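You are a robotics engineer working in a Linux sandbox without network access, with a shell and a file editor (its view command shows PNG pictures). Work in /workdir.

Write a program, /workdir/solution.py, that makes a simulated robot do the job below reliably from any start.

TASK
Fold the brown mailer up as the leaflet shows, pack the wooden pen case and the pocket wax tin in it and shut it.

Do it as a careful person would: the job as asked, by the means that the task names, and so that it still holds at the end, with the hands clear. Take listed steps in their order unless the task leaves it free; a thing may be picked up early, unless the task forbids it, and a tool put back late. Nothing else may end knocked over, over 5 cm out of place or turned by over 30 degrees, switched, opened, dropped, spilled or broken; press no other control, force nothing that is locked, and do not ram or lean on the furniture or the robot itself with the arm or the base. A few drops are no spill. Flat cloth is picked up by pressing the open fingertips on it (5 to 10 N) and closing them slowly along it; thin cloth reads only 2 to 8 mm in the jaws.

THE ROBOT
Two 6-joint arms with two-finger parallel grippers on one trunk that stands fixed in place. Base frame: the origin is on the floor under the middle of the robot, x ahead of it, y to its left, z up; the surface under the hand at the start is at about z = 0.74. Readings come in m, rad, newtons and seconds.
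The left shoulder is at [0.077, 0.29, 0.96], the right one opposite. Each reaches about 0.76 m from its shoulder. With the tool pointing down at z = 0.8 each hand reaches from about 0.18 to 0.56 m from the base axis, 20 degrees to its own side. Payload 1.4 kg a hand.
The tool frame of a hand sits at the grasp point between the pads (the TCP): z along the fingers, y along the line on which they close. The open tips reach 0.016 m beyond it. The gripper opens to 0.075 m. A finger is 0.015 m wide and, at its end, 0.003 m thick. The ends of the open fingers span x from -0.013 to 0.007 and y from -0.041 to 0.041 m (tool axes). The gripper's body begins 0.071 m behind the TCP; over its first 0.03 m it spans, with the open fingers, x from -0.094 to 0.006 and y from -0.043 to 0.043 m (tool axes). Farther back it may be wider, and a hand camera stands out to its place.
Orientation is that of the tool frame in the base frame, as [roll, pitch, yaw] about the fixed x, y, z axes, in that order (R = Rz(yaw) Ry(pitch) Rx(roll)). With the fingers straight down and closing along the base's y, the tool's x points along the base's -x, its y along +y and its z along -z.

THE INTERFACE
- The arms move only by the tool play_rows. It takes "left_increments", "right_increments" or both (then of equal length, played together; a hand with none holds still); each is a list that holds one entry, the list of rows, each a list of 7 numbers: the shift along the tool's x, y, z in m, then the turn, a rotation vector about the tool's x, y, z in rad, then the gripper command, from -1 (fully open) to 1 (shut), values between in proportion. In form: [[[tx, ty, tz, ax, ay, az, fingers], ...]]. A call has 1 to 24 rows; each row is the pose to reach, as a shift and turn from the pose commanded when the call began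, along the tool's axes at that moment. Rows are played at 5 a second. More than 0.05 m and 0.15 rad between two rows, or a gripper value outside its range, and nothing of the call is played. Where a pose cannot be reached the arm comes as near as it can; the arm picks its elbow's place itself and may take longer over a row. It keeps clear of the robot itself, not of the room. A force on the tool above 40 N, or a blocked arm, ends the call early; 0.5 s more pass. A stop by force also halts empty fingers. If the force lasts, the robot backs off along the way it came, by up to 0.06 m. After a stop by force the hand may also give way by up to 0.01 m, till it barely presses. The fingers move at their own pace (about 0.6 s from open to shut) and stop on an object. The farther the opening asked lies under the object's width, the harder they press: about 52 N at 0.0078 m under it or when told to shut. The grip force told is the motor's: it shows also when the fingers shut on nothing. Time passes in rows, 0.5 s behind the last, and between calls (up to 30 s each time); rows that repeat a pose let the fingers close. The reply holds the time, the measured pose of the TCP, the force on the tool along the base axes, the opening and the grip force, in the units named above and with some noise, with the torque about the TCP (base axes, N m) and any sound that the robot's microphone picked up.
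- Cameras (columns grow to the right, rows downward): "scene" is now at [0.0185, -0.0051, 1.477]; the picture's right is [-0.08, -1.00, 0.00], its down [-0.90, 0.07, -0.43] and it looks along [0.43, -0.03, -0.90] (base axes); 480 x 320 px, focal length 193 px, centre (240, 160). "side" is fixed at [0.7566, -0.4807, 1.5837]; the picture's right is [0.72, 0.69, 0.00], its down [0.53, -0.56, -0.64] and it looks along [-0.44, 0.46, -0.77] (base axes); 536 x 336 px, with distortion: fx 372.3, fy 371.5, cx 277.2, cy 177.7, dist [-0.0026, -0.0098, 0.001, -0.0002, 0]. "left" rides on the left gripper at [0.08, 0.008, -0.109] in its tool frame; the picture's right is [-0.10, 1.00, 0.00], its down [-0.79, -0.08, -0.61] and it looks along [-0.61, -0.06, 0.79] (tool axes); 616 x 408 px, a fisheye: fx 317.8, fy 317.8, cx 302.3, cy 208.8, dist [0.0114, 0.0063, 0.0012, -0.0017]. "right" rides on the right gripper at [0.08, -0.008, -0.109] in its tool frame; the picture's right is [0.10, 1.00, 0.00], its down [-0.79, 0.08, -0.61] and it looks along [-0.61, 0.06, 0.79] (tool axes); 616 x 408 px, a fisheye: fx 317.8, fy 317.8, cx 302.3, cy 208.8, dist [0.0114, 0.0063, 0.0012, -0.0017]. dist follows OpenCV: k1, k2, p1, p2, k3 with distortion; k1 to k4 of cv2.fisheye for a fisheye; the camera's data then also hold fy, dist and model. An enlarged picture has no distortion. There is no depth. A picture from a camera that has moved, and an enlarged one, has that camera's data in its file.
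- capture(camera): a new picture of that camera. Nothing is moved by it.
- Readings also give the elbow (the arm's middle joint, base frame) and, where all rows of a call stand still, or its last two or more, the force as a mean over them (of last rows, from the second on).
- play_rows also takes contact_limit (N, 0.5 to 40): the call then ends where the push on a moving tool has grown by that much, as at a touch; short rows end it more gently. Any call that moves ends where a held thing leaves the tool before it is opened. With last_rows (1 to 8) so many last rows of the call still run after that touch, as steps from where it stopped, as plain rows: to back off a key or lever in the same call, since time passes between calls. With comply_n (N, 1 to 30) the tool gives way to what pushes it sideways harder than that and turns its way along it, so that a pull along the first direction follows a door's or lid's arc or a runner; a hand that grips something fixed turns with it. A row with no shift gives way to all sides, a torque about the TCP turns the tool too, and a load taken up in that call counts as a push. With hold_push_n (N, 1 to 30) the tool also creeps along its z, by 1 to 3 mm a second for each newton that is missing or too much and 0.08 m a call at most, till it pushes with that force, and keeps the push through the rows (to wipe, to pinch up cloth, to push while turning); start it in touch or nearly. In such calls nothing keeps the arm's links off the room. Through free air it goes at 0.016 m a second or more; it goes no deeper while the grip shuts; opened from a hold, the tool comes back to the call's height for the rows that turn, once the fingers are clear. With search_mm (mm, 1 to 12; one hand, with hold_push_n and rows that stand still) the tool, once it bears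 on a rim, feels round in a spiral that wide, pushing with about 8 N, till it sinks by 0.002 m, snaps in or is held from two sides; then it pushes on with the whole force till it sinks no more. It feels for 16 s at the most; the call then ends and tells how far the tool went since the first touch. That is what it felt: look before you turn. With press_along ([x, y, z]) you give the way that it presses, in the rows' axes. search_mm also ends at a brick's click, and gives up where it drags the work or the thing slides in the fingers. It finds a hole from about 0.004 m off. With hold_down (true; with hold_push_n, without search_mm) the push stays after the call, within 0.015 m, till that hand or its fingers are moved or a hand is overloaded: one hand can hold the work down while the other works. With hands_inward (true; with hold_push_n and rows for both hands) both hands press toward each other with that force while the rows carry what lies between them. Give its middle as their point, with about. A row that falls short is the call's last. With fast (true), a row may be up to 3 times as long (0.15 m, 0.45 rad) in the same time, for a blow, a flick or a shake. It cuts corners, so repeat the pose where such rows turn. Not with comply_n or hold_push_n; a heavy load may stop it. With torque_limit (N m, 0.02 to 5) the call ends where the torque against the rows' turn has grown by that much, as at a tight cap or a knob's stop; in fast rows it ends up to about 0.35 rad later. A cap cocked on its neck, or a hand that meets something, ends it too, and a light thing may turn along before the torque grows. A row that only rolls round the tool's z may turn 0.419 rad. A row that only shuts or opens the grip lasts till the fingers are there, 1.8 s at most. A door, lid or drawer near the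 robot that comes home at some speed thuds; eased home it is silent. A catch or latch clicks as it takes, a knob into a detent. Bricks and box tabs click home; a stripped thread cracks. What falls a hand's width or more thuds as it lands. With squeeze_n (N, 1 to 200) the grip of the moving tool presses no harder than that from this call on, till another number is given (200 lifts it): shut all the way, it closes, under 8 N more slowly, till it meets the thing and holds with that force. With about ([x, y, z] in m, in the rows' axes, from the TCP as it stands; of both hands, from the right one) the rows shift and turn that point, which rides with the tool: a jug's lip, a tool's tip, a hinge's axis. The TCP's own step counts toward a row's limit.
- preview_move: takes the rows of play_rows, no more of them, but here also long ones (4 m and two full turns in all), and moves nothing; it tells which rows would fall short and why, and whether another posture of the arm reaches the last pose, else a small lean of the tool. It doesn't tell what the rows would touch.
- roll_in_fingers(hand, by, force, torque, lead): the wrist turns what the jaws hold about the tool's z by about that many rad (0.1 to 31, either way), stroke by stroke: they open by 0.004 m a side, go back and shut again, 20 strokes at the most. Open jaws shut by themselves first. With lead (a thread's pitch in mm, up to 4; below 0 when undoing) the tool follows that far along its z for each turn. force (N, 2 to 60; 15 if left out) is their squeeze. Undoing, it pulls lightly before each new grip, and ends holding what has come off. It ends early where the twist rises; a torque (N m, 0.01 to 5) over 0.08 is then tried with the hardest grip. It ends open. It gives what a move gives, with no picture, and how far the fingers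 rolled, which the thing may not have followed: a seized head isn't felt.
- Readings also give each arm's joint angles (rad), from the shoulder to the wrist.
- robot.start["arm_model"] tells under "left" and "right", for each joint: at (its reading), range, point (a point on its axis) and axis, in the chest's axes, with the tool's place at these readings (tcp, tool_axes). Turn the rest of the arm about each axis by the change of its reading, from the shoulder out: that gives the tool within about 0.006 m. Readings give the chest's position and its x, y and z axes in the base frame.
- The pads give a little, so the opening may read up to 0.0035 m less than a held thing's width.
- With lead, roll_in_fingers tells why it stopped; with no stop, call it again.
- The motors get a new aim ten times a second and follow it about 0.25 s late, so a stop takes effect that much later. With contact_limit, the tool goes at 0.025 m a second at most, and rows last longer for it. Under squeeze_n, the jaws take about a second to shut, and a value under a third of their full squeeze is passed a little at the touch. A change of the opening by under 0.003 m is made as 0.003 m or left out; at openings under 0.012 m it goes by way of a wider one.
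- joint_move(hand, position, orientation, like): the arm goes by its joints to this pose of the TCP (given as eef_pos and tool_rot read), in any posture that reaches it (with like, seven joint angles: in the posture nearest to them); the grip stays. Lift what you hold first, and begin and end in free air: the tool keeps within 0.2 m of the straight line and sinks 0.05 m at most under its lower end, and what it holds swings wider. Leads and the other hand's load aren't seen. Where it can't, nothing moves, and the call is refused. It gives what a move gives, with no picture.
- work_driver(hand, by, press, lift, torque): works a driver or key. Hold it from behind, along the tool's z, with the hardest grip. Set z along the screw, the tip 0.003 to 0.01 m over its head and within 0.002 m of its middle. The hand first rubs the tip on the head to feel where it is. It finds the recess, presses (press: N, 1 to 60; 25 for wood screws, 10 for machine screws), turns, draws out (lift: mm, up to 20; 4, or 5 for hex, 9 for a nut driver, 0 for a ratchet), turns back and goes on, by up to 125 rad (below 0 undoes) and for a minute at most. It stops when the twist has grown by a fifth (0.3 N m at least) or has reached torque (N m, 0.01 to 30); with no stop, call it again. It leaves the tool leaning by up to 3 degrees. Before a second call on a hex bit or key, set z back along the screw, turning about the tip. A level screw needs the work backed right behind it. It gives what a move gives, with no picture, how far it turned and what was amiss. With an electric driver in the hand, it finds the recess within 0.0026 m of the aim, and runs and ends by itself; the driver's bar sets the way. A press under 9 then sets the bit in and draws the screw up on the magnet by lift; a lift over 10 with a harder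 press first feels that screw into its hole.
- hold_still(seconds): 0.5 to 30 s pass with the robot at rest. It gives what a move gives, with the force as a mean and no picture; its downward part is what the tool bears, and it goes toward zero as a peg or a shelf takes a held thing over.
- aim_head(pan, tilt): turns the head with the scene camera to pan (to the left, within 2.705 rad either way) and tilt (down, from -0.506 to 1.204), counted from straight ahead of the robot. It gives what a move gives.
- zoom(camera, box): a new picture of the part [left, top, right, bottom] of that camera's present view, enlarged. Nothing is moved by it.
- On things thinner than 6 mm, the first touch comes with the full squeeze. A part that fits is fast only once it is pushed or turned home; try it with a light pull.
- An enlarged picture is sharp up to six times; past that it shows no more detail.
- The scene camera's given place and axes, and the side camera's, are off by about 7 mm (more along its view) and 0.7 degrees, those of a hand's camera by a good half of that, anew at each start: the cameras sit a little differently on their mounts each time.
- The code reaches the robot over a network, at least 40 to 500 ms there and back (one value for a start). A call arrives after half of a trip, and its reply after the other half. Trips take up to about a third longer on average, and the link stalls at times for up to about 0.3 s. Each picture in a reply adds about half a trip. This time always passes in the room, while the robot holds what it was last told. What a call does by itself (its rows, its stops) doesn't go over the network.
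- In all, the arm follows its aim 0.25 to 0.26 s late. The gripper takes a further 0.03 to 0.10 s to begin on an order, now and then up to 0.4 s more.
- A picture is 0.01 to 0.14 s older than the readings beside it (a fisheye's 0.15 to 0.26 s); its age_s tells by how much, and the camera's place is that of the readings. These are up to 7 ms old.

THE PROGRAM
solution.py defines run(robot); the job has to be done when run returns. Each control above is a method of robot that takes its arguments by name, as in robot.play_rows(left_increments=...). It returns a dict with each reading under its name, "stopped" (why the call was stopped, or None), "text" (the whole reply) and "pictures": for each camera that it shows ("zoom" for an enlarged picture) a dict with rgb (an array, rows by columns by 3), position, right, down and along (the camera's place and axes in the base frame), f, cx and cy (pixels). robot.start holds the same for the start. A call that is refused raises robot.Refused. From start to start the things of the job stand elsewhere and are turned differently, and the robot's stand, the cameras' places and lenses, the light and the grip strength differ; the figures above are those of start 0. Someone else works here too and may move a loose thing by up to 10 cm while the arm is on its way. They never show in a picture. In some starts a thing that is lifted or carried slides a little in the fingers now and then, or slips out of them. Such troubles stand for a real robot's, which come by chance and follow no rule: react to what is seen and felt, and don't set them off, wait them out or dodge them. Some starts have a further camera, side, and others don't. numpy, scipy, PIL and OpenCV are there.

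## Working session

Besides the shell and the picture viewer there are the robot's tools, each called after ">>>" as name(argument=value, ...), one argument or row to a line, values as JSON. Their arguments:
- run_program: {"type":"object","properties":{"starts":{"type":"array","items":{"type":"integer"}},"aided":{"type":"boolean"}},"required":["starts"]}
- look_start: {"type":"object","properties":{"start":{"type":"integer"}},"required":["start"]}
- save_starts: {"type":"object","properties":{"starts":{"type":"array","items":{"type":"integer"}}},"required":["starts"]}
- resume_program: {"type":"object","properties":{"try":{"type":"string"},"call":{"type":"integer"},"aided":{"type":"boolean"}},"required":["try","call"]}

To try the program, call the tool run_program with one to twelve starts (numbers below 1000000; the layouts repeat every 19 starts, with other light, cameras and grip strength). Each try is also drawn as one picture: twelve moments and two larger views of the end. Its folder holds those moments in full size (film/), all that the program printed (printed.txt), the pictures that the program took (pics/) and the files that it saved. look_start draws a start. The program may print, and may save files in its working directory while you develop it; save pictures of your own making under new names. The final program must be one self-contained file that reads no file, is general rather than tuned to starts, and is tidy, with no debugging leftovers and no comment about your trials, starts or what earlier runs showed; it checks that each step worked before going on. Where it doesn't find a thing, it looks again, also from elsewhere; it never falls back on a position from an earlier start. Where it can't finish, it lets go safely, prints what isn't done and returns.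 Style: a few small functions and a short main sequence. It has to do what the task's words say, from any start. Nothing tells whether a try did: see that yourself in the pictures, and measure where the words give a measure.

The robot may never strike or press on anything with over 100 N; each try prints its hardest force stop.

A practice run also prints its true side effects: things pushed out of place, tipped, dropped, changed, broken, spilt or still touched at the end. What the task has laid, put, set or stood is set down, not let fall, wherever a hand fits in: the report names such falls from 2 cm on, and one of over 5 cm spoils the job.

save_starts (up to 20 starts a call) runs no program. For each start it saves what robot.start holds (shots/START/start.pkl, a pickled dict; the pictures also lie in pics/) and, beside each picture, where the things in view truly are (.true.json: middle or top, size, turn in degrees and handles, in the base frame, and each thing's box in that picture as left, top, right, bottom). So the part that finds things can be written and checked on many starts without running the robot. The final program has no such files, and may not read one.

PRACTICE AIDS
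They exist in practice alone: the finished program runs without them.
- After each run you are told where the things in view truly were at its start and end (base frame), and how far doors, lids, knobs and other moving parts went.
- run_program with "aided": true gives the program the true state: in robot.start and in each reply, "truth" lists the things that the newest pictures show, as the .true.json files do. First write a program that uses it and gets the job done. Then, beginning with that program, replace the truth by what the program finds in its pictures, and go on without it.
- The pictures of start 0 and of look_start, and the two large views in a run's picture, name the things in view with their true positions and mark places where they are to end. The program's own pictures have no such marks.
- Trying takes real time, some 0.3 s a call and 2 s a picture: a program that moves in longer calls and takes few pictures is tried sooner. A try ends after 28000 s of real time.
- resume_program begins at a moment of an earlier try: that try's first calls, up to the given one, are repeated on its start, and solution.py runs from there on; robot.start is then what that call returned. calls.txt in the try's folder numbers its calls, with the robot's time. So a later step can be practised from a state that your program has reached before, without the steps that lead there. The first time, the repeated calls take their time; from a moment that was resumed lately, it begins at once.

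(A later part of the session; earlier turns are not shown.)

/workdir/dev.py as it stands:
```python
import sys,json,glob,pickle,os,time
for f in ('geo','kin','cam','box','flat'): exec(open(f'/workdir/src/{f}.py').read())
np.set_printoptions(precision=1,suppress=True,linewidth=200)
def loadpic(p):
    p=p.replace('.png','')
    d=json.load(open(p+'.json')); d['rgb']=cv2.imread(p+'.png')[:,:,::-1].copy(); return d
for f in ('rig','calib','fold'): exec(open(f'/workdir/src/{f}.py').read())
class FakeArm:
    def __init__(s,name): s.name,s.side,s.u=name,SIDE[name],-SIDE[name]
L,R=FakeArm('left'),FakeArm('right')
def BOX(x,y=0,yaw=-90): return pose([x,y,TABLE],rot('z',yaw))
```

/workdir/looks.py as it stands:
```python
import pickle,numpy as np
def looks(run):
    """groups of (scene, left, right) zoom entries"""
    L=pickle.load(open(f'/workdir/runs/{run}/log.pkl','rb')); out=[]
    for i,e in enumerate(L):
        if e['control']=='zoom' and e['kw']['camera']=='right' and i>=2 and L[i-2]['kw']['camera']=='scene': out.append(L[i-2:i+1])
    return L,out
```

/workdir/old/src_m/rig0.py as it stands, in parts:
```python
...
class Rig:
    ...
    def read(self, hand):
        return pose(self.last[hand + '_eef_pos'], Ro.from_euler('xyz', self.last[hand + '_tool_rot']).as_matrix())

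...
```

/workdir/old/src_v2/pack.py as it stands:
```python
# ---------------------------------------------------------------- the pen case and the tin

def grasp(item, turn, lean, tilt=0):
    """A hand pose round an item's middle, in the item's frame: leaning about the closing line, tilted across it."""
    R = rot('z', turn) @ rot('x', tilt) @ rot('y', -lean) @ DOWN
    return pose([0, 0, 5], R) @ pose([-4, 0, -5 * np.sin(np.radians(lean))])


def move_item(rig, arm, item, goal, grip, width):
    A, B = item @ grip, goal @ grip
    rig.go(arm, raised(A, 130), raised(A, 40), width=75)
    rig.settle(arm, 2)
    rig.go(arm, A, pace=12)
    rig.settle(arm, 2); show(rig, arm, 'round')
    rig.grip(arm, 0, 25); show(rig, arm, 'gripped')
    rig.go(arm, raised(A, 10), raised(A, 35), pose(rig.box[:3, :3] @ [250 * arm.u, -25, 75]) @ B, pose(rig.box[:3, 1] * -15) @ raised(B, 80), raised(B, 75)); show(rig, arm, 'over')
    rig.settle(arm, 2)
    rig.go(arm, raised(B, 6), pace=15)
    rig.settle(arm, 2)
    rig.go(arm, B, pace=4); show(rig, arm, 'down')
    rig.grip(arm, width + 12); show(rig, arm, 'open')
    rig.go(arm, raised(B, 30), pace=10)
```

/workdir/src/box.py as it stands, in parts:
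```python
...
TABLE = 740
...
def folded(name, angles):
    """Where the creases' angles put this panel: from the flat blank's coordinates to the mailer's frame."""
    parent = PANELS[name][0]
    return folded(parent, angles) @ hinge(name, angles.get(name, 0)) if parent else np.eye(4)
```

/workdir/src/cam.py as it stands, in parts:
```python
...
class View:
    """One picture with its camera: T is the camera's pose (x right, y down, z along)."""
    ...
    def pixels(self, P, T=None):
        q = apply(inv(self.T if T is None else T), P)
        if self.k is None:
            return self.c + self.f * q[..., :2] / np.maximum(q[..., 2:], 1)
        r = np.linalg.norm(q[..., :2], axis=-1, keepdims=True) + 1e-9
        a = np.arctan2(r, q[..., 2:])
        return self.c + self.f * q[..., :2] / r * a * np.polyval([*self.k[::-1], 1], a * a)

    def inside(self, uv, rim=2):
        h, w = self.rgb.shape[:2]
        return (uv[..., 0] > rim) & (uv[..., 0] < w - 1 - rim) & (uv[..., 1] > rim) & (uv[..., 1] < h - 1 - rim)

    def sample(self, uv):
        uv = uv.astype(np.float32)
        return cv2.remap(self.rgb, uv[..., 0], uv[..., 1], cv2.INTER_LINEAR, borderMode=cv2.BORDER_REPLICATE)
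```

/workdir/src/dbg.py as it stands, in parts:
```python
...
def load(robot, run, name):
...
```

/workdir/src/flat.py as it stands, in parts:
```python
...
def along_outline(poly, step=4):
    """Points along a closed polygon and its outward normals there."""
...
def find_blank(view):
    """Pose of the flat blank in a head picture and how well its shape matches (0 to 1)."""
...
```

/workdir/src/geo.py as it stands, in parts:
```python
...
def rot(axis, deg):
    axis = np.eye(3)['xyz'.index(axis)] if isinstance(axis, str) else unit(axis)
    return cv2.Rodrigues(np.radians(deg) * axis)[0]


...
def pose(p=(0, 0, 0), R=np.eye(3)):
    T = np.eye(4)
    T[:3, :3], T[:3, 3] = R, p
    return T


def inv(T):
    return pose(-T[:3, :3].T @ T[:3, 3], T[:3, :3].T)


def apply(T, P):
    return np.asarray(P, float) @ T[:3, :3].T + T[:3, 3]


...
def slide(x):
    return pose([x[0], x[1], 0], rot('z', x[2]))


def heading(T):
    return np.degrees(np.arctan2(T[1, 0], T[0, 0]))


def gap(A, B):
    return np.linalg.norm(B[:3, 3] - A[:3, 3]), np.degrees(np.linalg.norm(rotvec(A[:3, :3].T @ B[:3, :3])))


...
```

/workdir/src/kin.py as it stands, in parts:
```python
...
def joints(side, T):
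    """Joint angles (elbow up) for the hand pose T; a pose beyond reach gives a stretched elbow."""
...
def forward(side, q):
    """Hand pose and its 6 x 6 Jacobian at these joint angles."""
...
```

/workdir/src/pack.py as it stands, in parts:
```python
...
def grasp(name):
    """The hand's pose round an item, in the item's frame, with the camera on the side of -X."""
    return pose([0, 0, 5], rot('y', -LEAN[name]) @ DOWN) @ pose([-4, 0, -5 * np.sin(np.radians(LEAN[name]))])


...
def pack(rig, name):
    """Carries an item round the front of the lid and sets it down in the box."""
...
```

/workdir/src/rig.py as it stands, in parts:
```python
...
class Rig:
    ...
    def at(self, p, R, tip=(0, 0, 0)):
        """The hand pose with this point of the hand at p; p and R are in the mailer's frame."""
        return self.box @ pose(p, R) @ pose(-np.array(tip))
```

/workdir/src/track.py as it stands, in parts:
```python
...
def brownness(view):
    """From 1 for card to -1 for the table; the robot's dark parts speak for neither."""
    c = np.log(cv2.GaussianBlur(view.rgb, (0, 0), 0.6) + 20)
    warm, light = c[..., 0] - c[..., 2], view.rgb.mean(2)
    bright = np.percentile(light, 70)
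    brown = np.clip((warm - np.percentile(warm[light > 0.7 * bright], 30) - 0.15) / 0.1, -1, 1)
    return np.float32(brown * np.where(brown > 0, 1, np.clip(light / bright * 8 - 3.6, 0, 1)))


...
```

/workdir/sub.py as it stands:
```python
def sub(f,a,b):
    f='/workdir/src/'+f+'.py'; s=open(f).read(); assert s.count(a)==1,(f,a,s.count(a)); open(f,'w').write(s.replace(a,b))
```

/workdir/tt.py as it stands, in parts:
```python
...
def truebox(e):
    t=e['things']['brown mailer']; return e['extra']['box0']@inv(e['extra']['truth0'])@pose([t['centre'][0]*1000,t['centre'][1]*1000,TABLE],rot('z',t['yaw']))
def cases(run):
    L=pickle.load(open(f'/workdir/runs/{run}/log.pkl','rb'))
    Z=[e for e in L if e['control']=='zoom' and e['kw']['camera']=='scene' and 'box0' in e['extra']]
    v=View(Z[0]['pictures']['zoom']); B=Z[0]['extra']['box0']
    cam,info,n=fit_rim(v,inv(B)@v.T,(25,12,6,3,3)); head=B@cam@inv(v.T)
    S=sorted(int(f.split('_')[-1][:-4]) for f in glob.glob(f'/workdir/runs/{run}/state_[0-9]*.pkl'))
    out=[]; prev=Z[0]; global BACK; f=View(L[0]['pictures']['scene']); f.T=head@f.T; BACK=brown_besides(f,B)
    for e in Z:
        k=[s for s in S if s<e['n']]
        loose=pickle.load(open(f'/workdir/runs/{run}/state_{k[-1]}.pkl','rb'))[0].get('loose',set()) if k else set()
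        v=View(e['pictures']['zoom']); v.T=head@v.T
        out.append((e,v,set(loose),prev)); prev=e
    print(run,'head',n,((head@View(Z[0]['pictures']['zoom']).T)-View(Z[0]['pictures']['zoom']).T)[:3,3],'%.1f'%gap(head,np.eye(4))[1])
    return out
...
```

View /workdir/my/a.png

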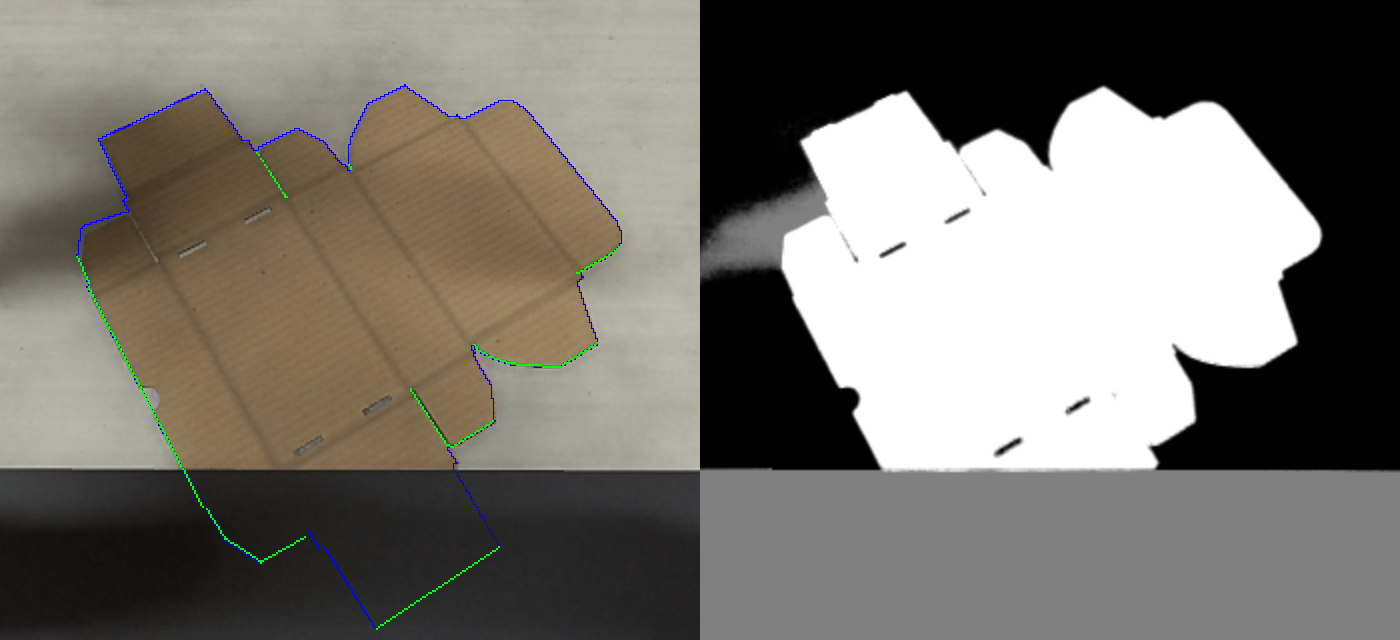

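```bash
cd /workdir; python3 - <<'EOF'
from sub import sub
sub('track','''    """From 1 for card to -1 for the table; the robot's dark parts speak for neither."""''','''    """From 1 for card to -1 for the table; the robot's dark platform speaks for neither."""''')
sub('track','''    return np.float32(brown * np.where(brown > 0, 1, np.clip(light / bright * 8 - 3.6, 0, 1)))
''','''    low = np.arange(len(light))[:, None] > view.pixels([175, 0, 890])[1]
    return np.float32(np.where(low & (brown < 0) & (light < 0.55 * bright), 0, brown))
''')
from looks import *
import cv2
ims=[]
for run in ('077_start7','077_start1'):
    L,G=looks(run)
    H=[e for e in L if e['control']=='capture' and e['kw']['camera']!='scene' and 'box0' in e['extra']]
    print([(e['n'],e['kw']['camera']) for e in H])
    if run=='077_start7': ims+=[list(e['pictures'].values())[0]['rgb'] for e in H[:7]]
    else: ims+=[list(e['pictures'].values())[0]['rgb'] for e in H[-1:]]
    S=[e for e in L if e['control']=='capture' and e['kw']['camera']=='scene']
ims=ims[:8]+[cv2.resize(S[0]['pictures']['scene']['rgb'],(616,408))]
cv2.imwrite('my/a.png',np.vstack([np.hstack(ims[i:i+3]) for i in range(0,9,3)])[:,:,::-1])
EOF
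```

```text
[(51, 'right'), (84, 'left'), (501, 'right'), (507, 'right'), (509, 'right'), (551, 'left'), (560, 'left'), (562, 'left')]
[(55, 'left'), (473, 'right'), (481, 'right'), (483, 'right'), (523, 'left'), (530, 'left'), (532, 'left')]
```

View /workdir/my/a.png

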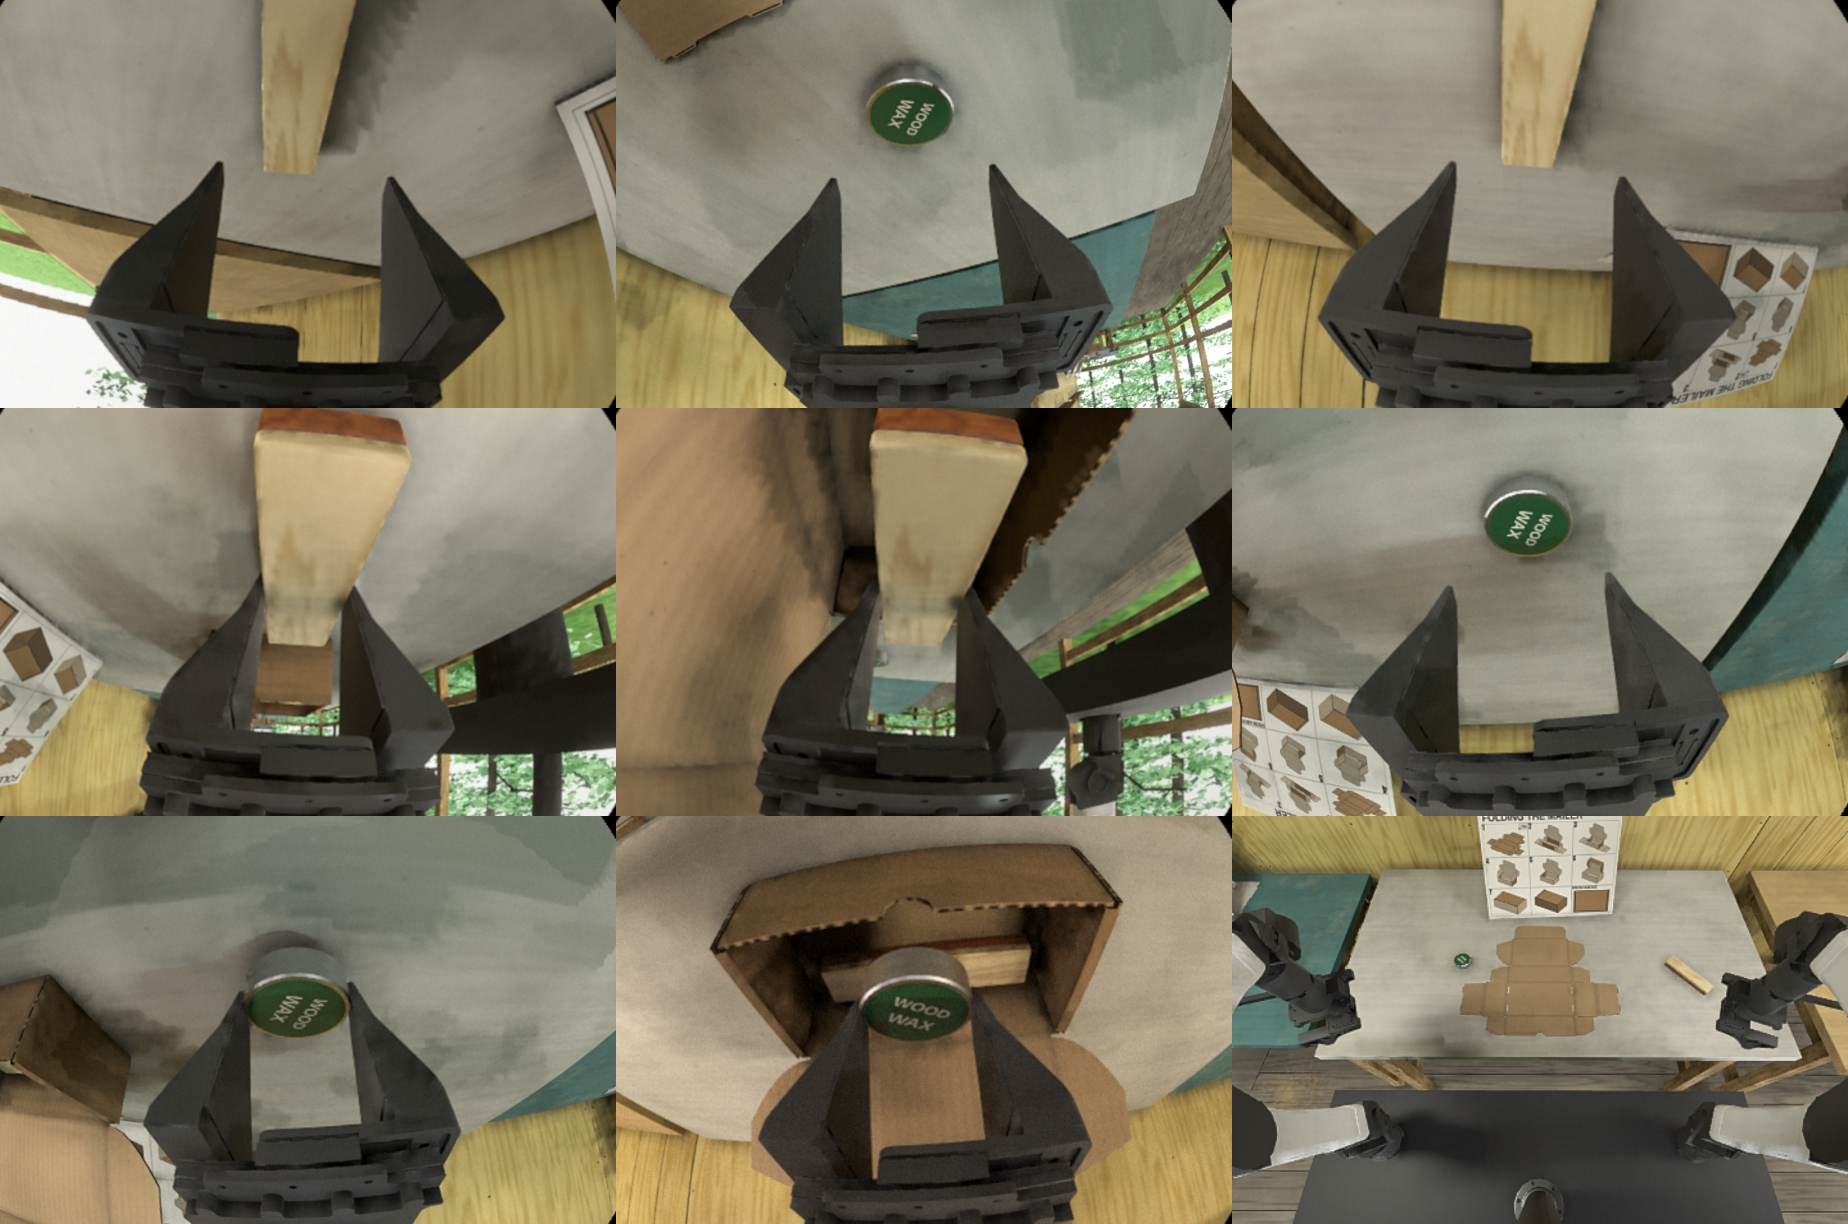

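```bash
cd /workdir; cat > ti0.py <<'EOF'
exec(open('tt.py').read().split("if __name__")[0])
FULL = {'pen case': 'wooden pen case', 'tin': 'pocket wax tin'}
def true_item(e,name):
    t=e['things'][FULL[name]]
    return e['extra']['box0']@inv(e['extra']['truth0'])@pose([t['centre'][0]*1000,t['centre'][1]*1000,t['centre'][2]*1000-9],rot('z',t['yaw']))
def feats(v,T,pts):
    uv=v.pixels(apply(T,pts))[None]; ok=v.inside(uv)[0]
    if ok.sum()<3: return 'n/a'
    c=np.log(v.sample(uv)[0][ok]+20); f=np.c_[c[:,0]-c[:,2],c[:,0]-c[:,1],c[:,0]]
    return '%5.2f %5.2f %4.1f'%tuple(np.median(f,0))
if __name__=='__main__':
  g=lambda xs,ys,z:np.array([(x,y,z) for x in xs for y in ys],float)
  for run in ['077_start0','077_start1','077_start3','077_start4','077_start7','077_start10','069_start2','069_start5','069_start9','069_start12','069_start16']:
    L=pickle.load(open(f'runs/{run}/log.pkl','rb'))
    S=[e for e in L if e['control']=='capture' and e['kw']['camera']=='scene' and 'box0' in e['extra']]
    if not S: print(run,'none'); continue
    e=S[0]; v=View(e['pictures']['scene']); T=true_item(e,'pen case'); U=true_item(e,'tin')
    print(run[4:].ljust(8),'case',feats(v,T,g(range(-50,51,10),(-5,0,5),18)),'| table',feats(v,T,g(range(-50,51,10),(-50,50),0)),'| tin',feats(v,U,g((-14,-7,7,14),(-12,12),18)),'| card',feats(v,truebox(e),g((-50,0,50),(-30,0,90,170),3)))
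    Z=[e for e in L if e['control']=='zoom' and e['kw']['camera']=='scene' and 'box0' in e['extra'] and abs((inv(truebox(e))@true_item(e,'pen case'))[:2,3]).max()<50]
    if Z:
        e=Z[len(Z)//2]; v=View(e['pictures']['zoom']); T=true_item(e,'pen case')
        print('   inbox case',feats(v,T,g(range(-50,51,10),(-5,0,5),18)),'| floor',feats(v,truebox(e),g((-60,-50,50,60),(-20,-10),3)),'| lid',feats(v,truebox(e)@folded('lid',e['tr']),g((-50,0,50),(150,170),3)))
    H=[e for e in L if e['control']=='capture' and e['kw']['camera']=='right' and 'box0' in e['extra']]
    if H:
        e=H[0]; v=View(e['pictures']['right']); a=e['arms'][1]
        v.T=forward(-1,joints(-1,a['read'])+a['zero'])[0]@inv(a['read'])@v.T@a['mount']; T=true_item(e,'pen case')
        print('   hand  case',feats(v,T,g(range(-50,51,10),(-5,0,5),18)),'| table',feats(v,T,g(range(-50,51,10),(-50,50),0)))
EOF
python3 ti0.py
```

```text
start0   case  0.38  0.12  5.2 | table  0.21  0.06  5.1 | tin  0.11  0.01  4.9 | card  0.45  0.17  4.8
   hand  case  0.45  0.13  5.4 | table  0.21  0.05  5.2
start1   case  0.35  0.10  5.4 | table  0.12  0.03  5.3 | tin  0.12 -0.17  4.7 | card  0.45  0.16  5.1
   inbox case  0.40  0.11  5.2 | floor  0.45  0.16  4.7 | lid  0.42  0.15  5.2
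   hand  case  0.43  0.14  5.4 | table  0.20  0.07  5.2
start3   case  0.16  0.04  5.2 | table  0.08  0.01  5.2 | tin  0.02 -0.17  4.5 | card  0.42  0.15  5.0
   hand  case  0.34  0.10  5.4 | table  0.10  0.02  5.3
start4   case  0.24  0.04  5.4 | table -0.02 -0.04  5.2 | tin -0.06 -0.19  4.8 | card  0.30  0.10  5.1
   hand  case  0.20  0.04  5.4 | table -0.02 -0.03  5.2
start7   case  0.36  0.12  5.5 | table  0.14  0.04  5.3 | tin  0.14 -0.13  4.8 | card  0.46  0.18  5.2
   inbox case  0.35  0.10  5.2 | floor  0.40  0.13  4.8 | lid  0.44  0.17  5.4
   hand  case  0.40  0.11  5.2 | table  0.14  0.03  5.0
start10  case  0.33  0.10  5.3 | table  0.09  0.02  5.1 | tin  0.16 -0.01  4.4 | card  0.41  0.16  4.8
   inbox case  0.33  0.10  4.8 | floor  0.38  0.15  4.4 | lid  0.38  0.15  5.0
   hand  case  0.34  0.10  5.3 | table  0.08  0.02  5.2
start2   case  0.13 -0.00  5.1 | table -0.11 -0.08  5.0 | tin -0.08 -0.17  4.4 | card  0.22  0.06  4.7
   hand  case  0.25  0.09  5.2 | table  0.01  0.00  5.2
start5   case  0.32  0.07  5.3 | table  0.05 -0.01  5.3 | tin  0.14 -0.13  4.6 | card  0.38  0.13  5.1
   inbox case  0.31  0.07  5.2 | floor  0.35  0.11  4.7 | lid  0.33  0.11  4.9
   hand  case  0.34  0.09  5.2 | table  0.11  0.02  5.1
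start9   case  0.01 -0.01  5.0 | table -0.00 -0.01  5.0 | tin  0.01 -0.04  4.5 | card  0.31  0.12  4.7
   inbox case  0.36  0.15  4.8 | floor  0.30  0.10  3.8 | lid  0.06  0.01  4.7
   hand  case  0.19  0.04  5.2 | table -0.05 -0.03  5.1
start12  case  0.42  0.11  5.6 | table  0.18  0.05  5.5 | tin  0.17 -0.19  4.5 | card  0.50  0.19  5.2
   inbox case  0.41  0.13  5.2 | floor  0.47  0.17  4.8 | lid  0.47  0.18  5.2
   hand  case  0.40  0.11  5.6 | table  0.17  0.05  5.5
start16  case  0.35  0.10  5.3 | table  0.12  0.03  5.1 | tin  0.17  0.03  5.0 | card  0.46  0.17  4.9
   hand  case  0.32  0.10  5.3 | table  0.09  0.02  5.2
```

```bash
cd /workdir; grep -H -E '^in hand|MOVED' runs/0[6-7]*/out.txt | sed 's/runs.//; s/.out.txt:/ /' | awk '{k=$1; $1=""; a[k]=a[k] " |" $0} END {for (k in a) print k, a[k]}' | sed 's/in hand//g; s/np.float64//g' | sort | cut -c1-200; grep -h -i -E 'leant|lean' runs/077_*/printed.txt | head -3
```

```text
062_start3  |  3,2,3 tilt 0 |  3,4,2 tilt 1 |  1,0,-1 tilt 0 |  1,2,-4 tilt 2
069_start12  |  2,-1,1 tilt 1 |  1,0,-1 tilt 1 |  0,0,1 tilt 1 |  -3,-1,-1 tilt 1
069_start5  |  -5,-4,1 tilt 1 |  -5,2,-2 tilt 1 |  -3,0,-1 tilt 1 |  -6,-1,-3 tilt 1
069_start9  |  -4,-2,2 tilt 1 |  -3,1,1 tilt 2 |  -1,0,0 tilt 0 |  -3,0,-3 tilt 1
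075_start2  | MOVED ((91.66242414424782), (0.0)) |  -2,-2,3 tilt 1 |  -1,3,0 tilt 2 |  -2,1,-2 tilt 1 |  -9,-2,-5 tilt 1
077_start1  |  -4,-2,3 tilt 1 |  -2,1,1 tilt 2 |  1,-2,2 tilt 0 |  -1,-3,-2 tilt 2
077_start10  | MOVED ((100.44899203078147), (0.9999999999999863)) |  0,-2,3 tilt 1 |  1,2,2 tilt 1 |  6,-1,2 tilt 2 |  6,-1,0 tilt 2
077_start7  |  -8,-6,2 tilt 1 |  -6,-1,0 tilt 1 |  0,0,-1 tilt 1 |  0,-1,-1 tilt 1
```

```bash
cd /workdir; cat > src/items.py <<'EOF'
# ---------------------------------------------------------------- seeing the pen case and the tin
# An item's frame lies under its middle; the pen case's X runs along it.

TOP = 18
TOPS = {'pen case': np.array([(75, -18), (75, 18), (-75, 18), (-75, -18)]),
        'tin': 23.5 * np.array([(np.cos(a), np.sin(a)) for a in np.arange(12) * np.pi / 6])}
TINTS = {'pen case': [0, 2, -1], 'tin': [-2, 2, 0]}  # pale wood, green label


def match_item(view, name, frame, reach, cell, turns):
    """The pose near this frame at which the item's top stands out best all round its rim, and how well (1 at best)."""
    rim, out = along_outline(TOPS[name], 2)
    r = int(np.linalg.norm(rim[:, :2], axis=1).max() / cell) + 2
    X, Y = np.meshgrid(*[cell * np.arange(-n - r, n + r + 1) for n in np.int32(np.divide(reach, cell))])
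    uv = view.pixels(apply(frame, np.dstack([X, Y, np.full(X.shape, TOP)])))
    tint = cv2.GaussianBlur(np.log(view.sample(uv) + 20) @ np.float32(TINTS[name]), (0, 0), 1.0)
    slope = np.dstack([cv2.Sobel(tint, -1, 1, 0), cv2.Sobel(tint, -1, 0, 1)]) / 8
    slope *= np.float32(view.inside(uv)[..., None] / np.hypot(np.linalg.norm(slope, axis=2, keepdims=True), 0.02))
    best = (-1, 0, 0, 0)
    for turn in turns if name == 'pen case' else [0]:
        shape, (u, v, _) = np.zeros((2 * r + 1, 2 * r + 1, 2), np.float32), np.int32(np.round(rim @ rot('z', turn).T / cell)).T + r
        np.add.at(shape, (v, u), -(out @ rot('z', turn).T)[:, :2] / len(rim))
        _, score, _, (u, v) = cv2.minMaxLoc(cv2.matchTemplate(slope, shape, cv2.TM_CCORR))
        best = max(best, (score, X[v + r, u + r], Y[v + r, u + r], turn))
    return frame @ slide(best[1:]), best[0]


def find_item(view, name, frame, reach, turn=90):
    rough = match_item(view, name, frame, reach, 3, np.arange(-turn, turn + 1, 3))[0]
    return match_item(view, name, rough, (6, 6), 1, np.arange(-3, 3.1, 0.5))
EOF
cat > ti.py <<'EOF'
exec(open('ti0.py').read().split("if __name__=='__main__':\n  g")[0])
exec(open('src/items.py').read()); exec(open('src/pack.py').read())
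def err(T,U,name):
    d=inv(U)@T; return '%3.0f,%3.0f'%(d[0,3],d[1,3])+(',%2.0f'%((heading(d)+90)%180-90) if name!='tin' else '')
def handview(e):
    n=e['kw']['camera']; v=View(e['pictures'][n]); a=e['arms'][n=='right']; now=forward(a['side'],joints(a['side'],a['read'])+a['zero'])[0]
    v.T=now@inv(a['read'])@v.T@a['mount']; return v,now,a
if __name__=='__main__':
  for run in sys.argv[2:]:
    L=pickle.load(open(f'runs/{run}/log.pkl','rb')); out=[]; seen=set()
    L=[e for e in L if 'box0' in e['extra']]
    for e in L:
        cam=e['kw']['camera']
        if sys.argv[1]=='s' and cam=='scene' and e['control']=='capture':
            v=View(e['pictures']['scene'])
            for name in TOPS:
                U=true_item(e,name); key=(name,*(U[:2,3]//8))
                if key in seen or abs((inv(truebox(e))@U)[:2,3]).max()<60: continue
                seen.add(key); T,s=find_item(v,name,pose([430,0,TABLE]),(310,640))
                out.append('%s %.2f %s'%(name[0],s,'ok' if gap(T,U)[0]<28 else 'BAD@%d found %s true %s'%(e['n'],T[:2,3],U[:2,3])))
        if sys.argv[1]=='b' and cam=='scene' and e['control']=='zoom' and e['tr'].get('right outer',0)>80 and e['tr']['lid']<20:
            v=View(e['pictures']['zoom'])
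            for name in TOPS:
                U=true_item(e,name); B=truebox(e); key=(name,*((inv(B)@U)[:2,3]//12))
                if key in seen: continue
                seen.add(key); T,s=find_item(v,name,B@pose([0,0,3]),(70,45),40)
                out.append('%s %.2f %s'%(name[0],s,err(T,U,name) if abs((inv(B)@U)[:2,3]).max()<60 else 'absent'))
        if sys.argv[1]=='h' and cam!='scene' and e['control']=='capture':
            v,now,a=handview(e); name=min(TOPS,key=lambda n:gap(true_item(e,n),now)[0]); U=true_item(e,name)
            if a['opening']>70: T,s=find_item(v,name,pose([*now[:2,3],TABLE],rot('z',heading(U))),(120,120),40); out.append('%s %.2f %s'%(name[0],s,err(T,pose(U[:3,3],T[:3,:3]) if name=='tin' else U,name)))
            else: F=now@inv(grasp(name)); T,s=find_item(v,name,F,(25,9),6); out.append('IN%s %.2f %s'%(name[0],s,err(T,F,name)))
    print(run[4:],' | '.join(out),flush=True)
EOF
A="077_start0 077_start1 077_start3 077_start4 077_start7 077_start10"; B="069_start2 069_start5 069_start9 069_start12 069_start16 062_start3 075_start2 063_start0 063_start5"
for m in s b h; do python3 ti.py $m $A > my/o1.txt 2>&1 & python3 ti.py $m $B > my/o2.txt 2>&1; wait; echo "== $m"; cat my/o1.txt my/o2.txt | grep ' .'; done
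```

```text
== s
start0 p 0.89 ok | t 0.95 BAD@42 found [393. 353.] true [357.2 336.6] | p 0.89 ok | t 0.95 BAD@93 found [455. 460.] true [416.5 439.6]
start1 p 0.88 ok | t 0.95 ok | t 0.94 ok
start3 p 0.93 ok | t 0.98 ok | p 0.94 ok | t 0.97 BAD@101 found [415. 465.] true [420.2 436.3]
start4 p 0.91 ok | t 0.97 ok | p 0.93 ok
start7 p 0.89 ok | t 0.91 ok | p 0.91 ok | t 0.90 ok
start10 p 0.95 ok | t 0.87 ok | p 0.94 ok | t 0.93 ok
start2 p 0.82 ok | t 0.86 ok | p 0.89 ok | t 0.89 ok
start5 p 0.75 ok | t 0.75 ok | p 0.88 ok | p 0.89 ok | t 0.90 ok
start9 p 0.89 BAD@39 found [ 501.6 -268.7] true [ 517.8 -298.4] | t 0.95 ok | p 0.93 BAD@62 found [ 411. -404.] true [ 421.4 -435.4] | t 0.95 ok
start12 p 0.91 ok | t 0.92 ok | p 0.87 ok | t 0.92 ok
start16 p 0.89 ok | t 0.93 ok | p 0.94 ok | t 0.91 ok
start3 p 0.93 ok | t 0.98 BAD@122 found [415. 464.] true [420.5 436.1]
start2 p 0.90 ok | t 0.90 ok
start0 p 0.89 ok | t 0.94 BAD@39 found [393. 354.] true [355.7 336.8] | p 0.92 BAD@66 found [ 449.9 -435.9] true [ 421.2 -436.2] | t 0.95 BAD@92 found [454. 460.] true [413.9 439.8]
start5 p 0.75 ok | t 0.75 ok | p 0.90 ok | t 0.88 ok
== b
start1 p 0.58 absent | t 0.24 absent | p 0.99  -7, -3, 0 | t 0.45 absent | p 0.99  -8, -3, 1 | t 0.97   5,  5
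start7 p 0.36 absent | t 0.34 absent | p 0.99   2, 13, 0 | p 0.97   3, 13, 0 | t 0.49 absent | t 0.97  12,  5
start10 p 0.44 absent | t 0.19 absent | p 0.99   0,-12, 2 | p 0.99  -1,-12, 2 | t 0.45 absent | t 0.98  -2, 11 | p 0.99  -1,-12, 1 | t 0.99  -2, 11
start5 p 0.37 absent | t 0.23 absent | p 0.99   3, -6, 0 | t 0.45 absent | t 0.43 absent | t 0.42 absent | p 0.99   5, -5, 0 | t 0.42 absent | t 0.40 absent | p 0.98   4, -6, 0 | t 0.97  -8,  1
start9 p 0.55 absent | t 0.19 absent | p 0.98  20, 16, 1 | t 0.31 absent | p 0.98  20, 16, 1 | t 0.32 absent | p 0.98  20, 17, 0 | t 0.97 -20,-15 | t 0.97 -20,-14
start12 p 0.36 absent | t 0.20 absent | p 0.99  -5, -4, 0 | p 0.99  -4, -4, 0 | t 0.46 absent | t 0.98  -6, -2 | t 0.98  -5, -3
start3 p 0.40 absent | t 0.19 absent | p 0.99  20, -0, 1 | t 0.44 absent | t 0.95  12,-17
start2 p 0.34 absent | t 0.24 absent | p 0.99  12,  1, 0 | p 0.99  13,  0,-0 | t 0.48 absent | t 0.48 absent | t 0.84 -13, -2
== h
start0 p 0.83   1, -0,-2 | t 0.99   2,  2
start1 t 0.99   3, -1 | p 0.84  -4,  3, 0 | INp 0.92  -3,  1,-2 | INp 0.96  -4,  0,-2 | t 0.99   0,  6 | INt 0.97  -1, -0 | INt 0.97  -1,  0
start3 p 0.85   4, -1, 0 | t 0.99  -2,  3
start4 p 0.81  -1, -1,-0
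start7 p 0.86  -8,  3,-1 | t 0.99   3,  3 | p 0.80   6,  1,-1 | INp 0.96  -9,  1, 0 | INp 0.95  -8,  0, 1 | t 0.99   1,  3 | INt 0.98   2,  1 | INt 0.98   4,  1
start10 p 0.94  -4,  2,-1 | t 0.99  -1,  1 | p 0.84  -5,  3,-0 | INp 0.84  -2,  0, 1 | INp 0.88  -3,  0, 0 | t 0.99   2, -7 | INt 0.96  10, -1 | INt 0.97  10, -1
start2 p 0.79   3,  0, 0 | t 0.98   3, -1
start5 p 0.77 -10,  1,-0 | p 0.78  -8, -0, 0 | t 0.99  -3, -0 | p 0.82  -5, -5,-0 | INp 0.90 -11,  1, 1 | INp 0.93 -13,  0,-0 | t 0.99  -1, -3 | INt 0.91  -3, -0 | INt 0.96  -2,  0
start9 p 0.82  -3,  3,-1 | t 0.99  -4,  4 | p 0.80  -5, -3, 0 | INp 0.98  -4,  2, 0 | INp 0.96  -4,  1, 0 | t 0.99  -8,  2 | INt 0.98  -2,  2 | INt 0.98  -1,  2
start12 p 0.87   6, -1,-0 | t 0.99   1,  3 | p 0.87  -0, -3, 0 | INp 0.92  -2, -1,-1 | INp 0.94  -2,  0,-1 | t 0.99   5,  3 | INt 0.97  -4, -1 | INt 0.97  -4, -1
start16 p 0.82   1, -1, 0 | t 0.99   2, -3
start3 p 0.89   4, -3,-1 | INp 0.81   1,  3, 1 | INp 0.87  -1,  3, 1 | t 0.99  -4, -2 | INt 0.63  -1, -1 | INt 0.93  -0,  2
start2 p 0.95  12,  2,-0 | INp 0.88  -2, -1,-0 | INp 0.89  -3,  0,-1 | t 0.99   6,  4 | INt 0.91 -11,  0 | INt 0.95 -11, -1
start0 p 0.85   3,  1,-1 | t 0.99   0,  2
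start5 p 0.80  -6,  0, 0 | t 0.99  -4, -1
```

```bash
cd /workdir; python3 - <<'EOF'
exec(open('tt.py').read().split("if __name__")[0])
ims=[]
for run in ('077_start7','077_start1','077_start10'):
    e,v,loose,prev=cases(run)[-1]
    X,Y=np.meshgrid(np.arange(-110,110,0.5),np.arange(110,240,0.5))
    P=apply(truebox(e)@folded('lid',e['tr']),np.dstack([X,Y,0*X])); im=v.sample(v.pixels(P)); ims.append(im)
    g=im.mean(2); d=np.clip(cv2.medianBlur(np.uint8(g),41)-g-12,0,50)[:,70:-70]
    rows=d.mean(1)>1.5; ys=Y[:,0]; print(run,e['tr']['lid'],[ys[i] for i in range(1,len(ys)) if rows[i]!=rows[i-1]])
    for lo,hi in ((150,176),(176,205)):
        c=d[(ys>lo)&(ys<hi)].mean(0)>1.5; print('   x',X[0,70:-70][c][[0,-1]])
cv2.imwrite('my/a.png',np.uint8(np.hstack(ims))[:,:,::-1])
for s in (0,3,5,9):
    print(find_blank(View(pickle.load(open(f'shots/{s}/start.pkl','rb'))['pictures']['scene']))[1],end=' ')
EOF
```

```text
077_start7 head 360 [-8.8  6.8  5.8] 1.0
077_start7 91.5 [np.float64(119.0), np.float64(120.5), np.float64(159.5), np.float64(171.5), np.float64(186.0), np.float64(194.0), np.float64(227.0), np.float64(239.0)]
   x [-62.   61.5]
   x [-45.   43.5]
077_start1 head 354 [1.  0.3 4.3] 0.8
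077_start1 91.5 [np.float64(119.0), np.float64(120.0), np.float64(159.0), np.float64(171.0), np.float64(186.0), np.float64(193.0), np.float64(231.5), np.float64(235.5)]
   x [-62.  61.]
   x [-45.  43.]
077_start10 head 318 [ 6.6 -2.9  9.8] 1.6
077_start10 91.5 [np.float64(157.0), np.float64(168.5), np.float64(184.0), np.float64(191.0), np.float64(229.0), np.float64(231.5)]
   x [-61.  62.]
   x [-43.5  44. ]
0.6467629671096802 0.6469255685806274 0.6860151290893555 0.7084846496582031 
```

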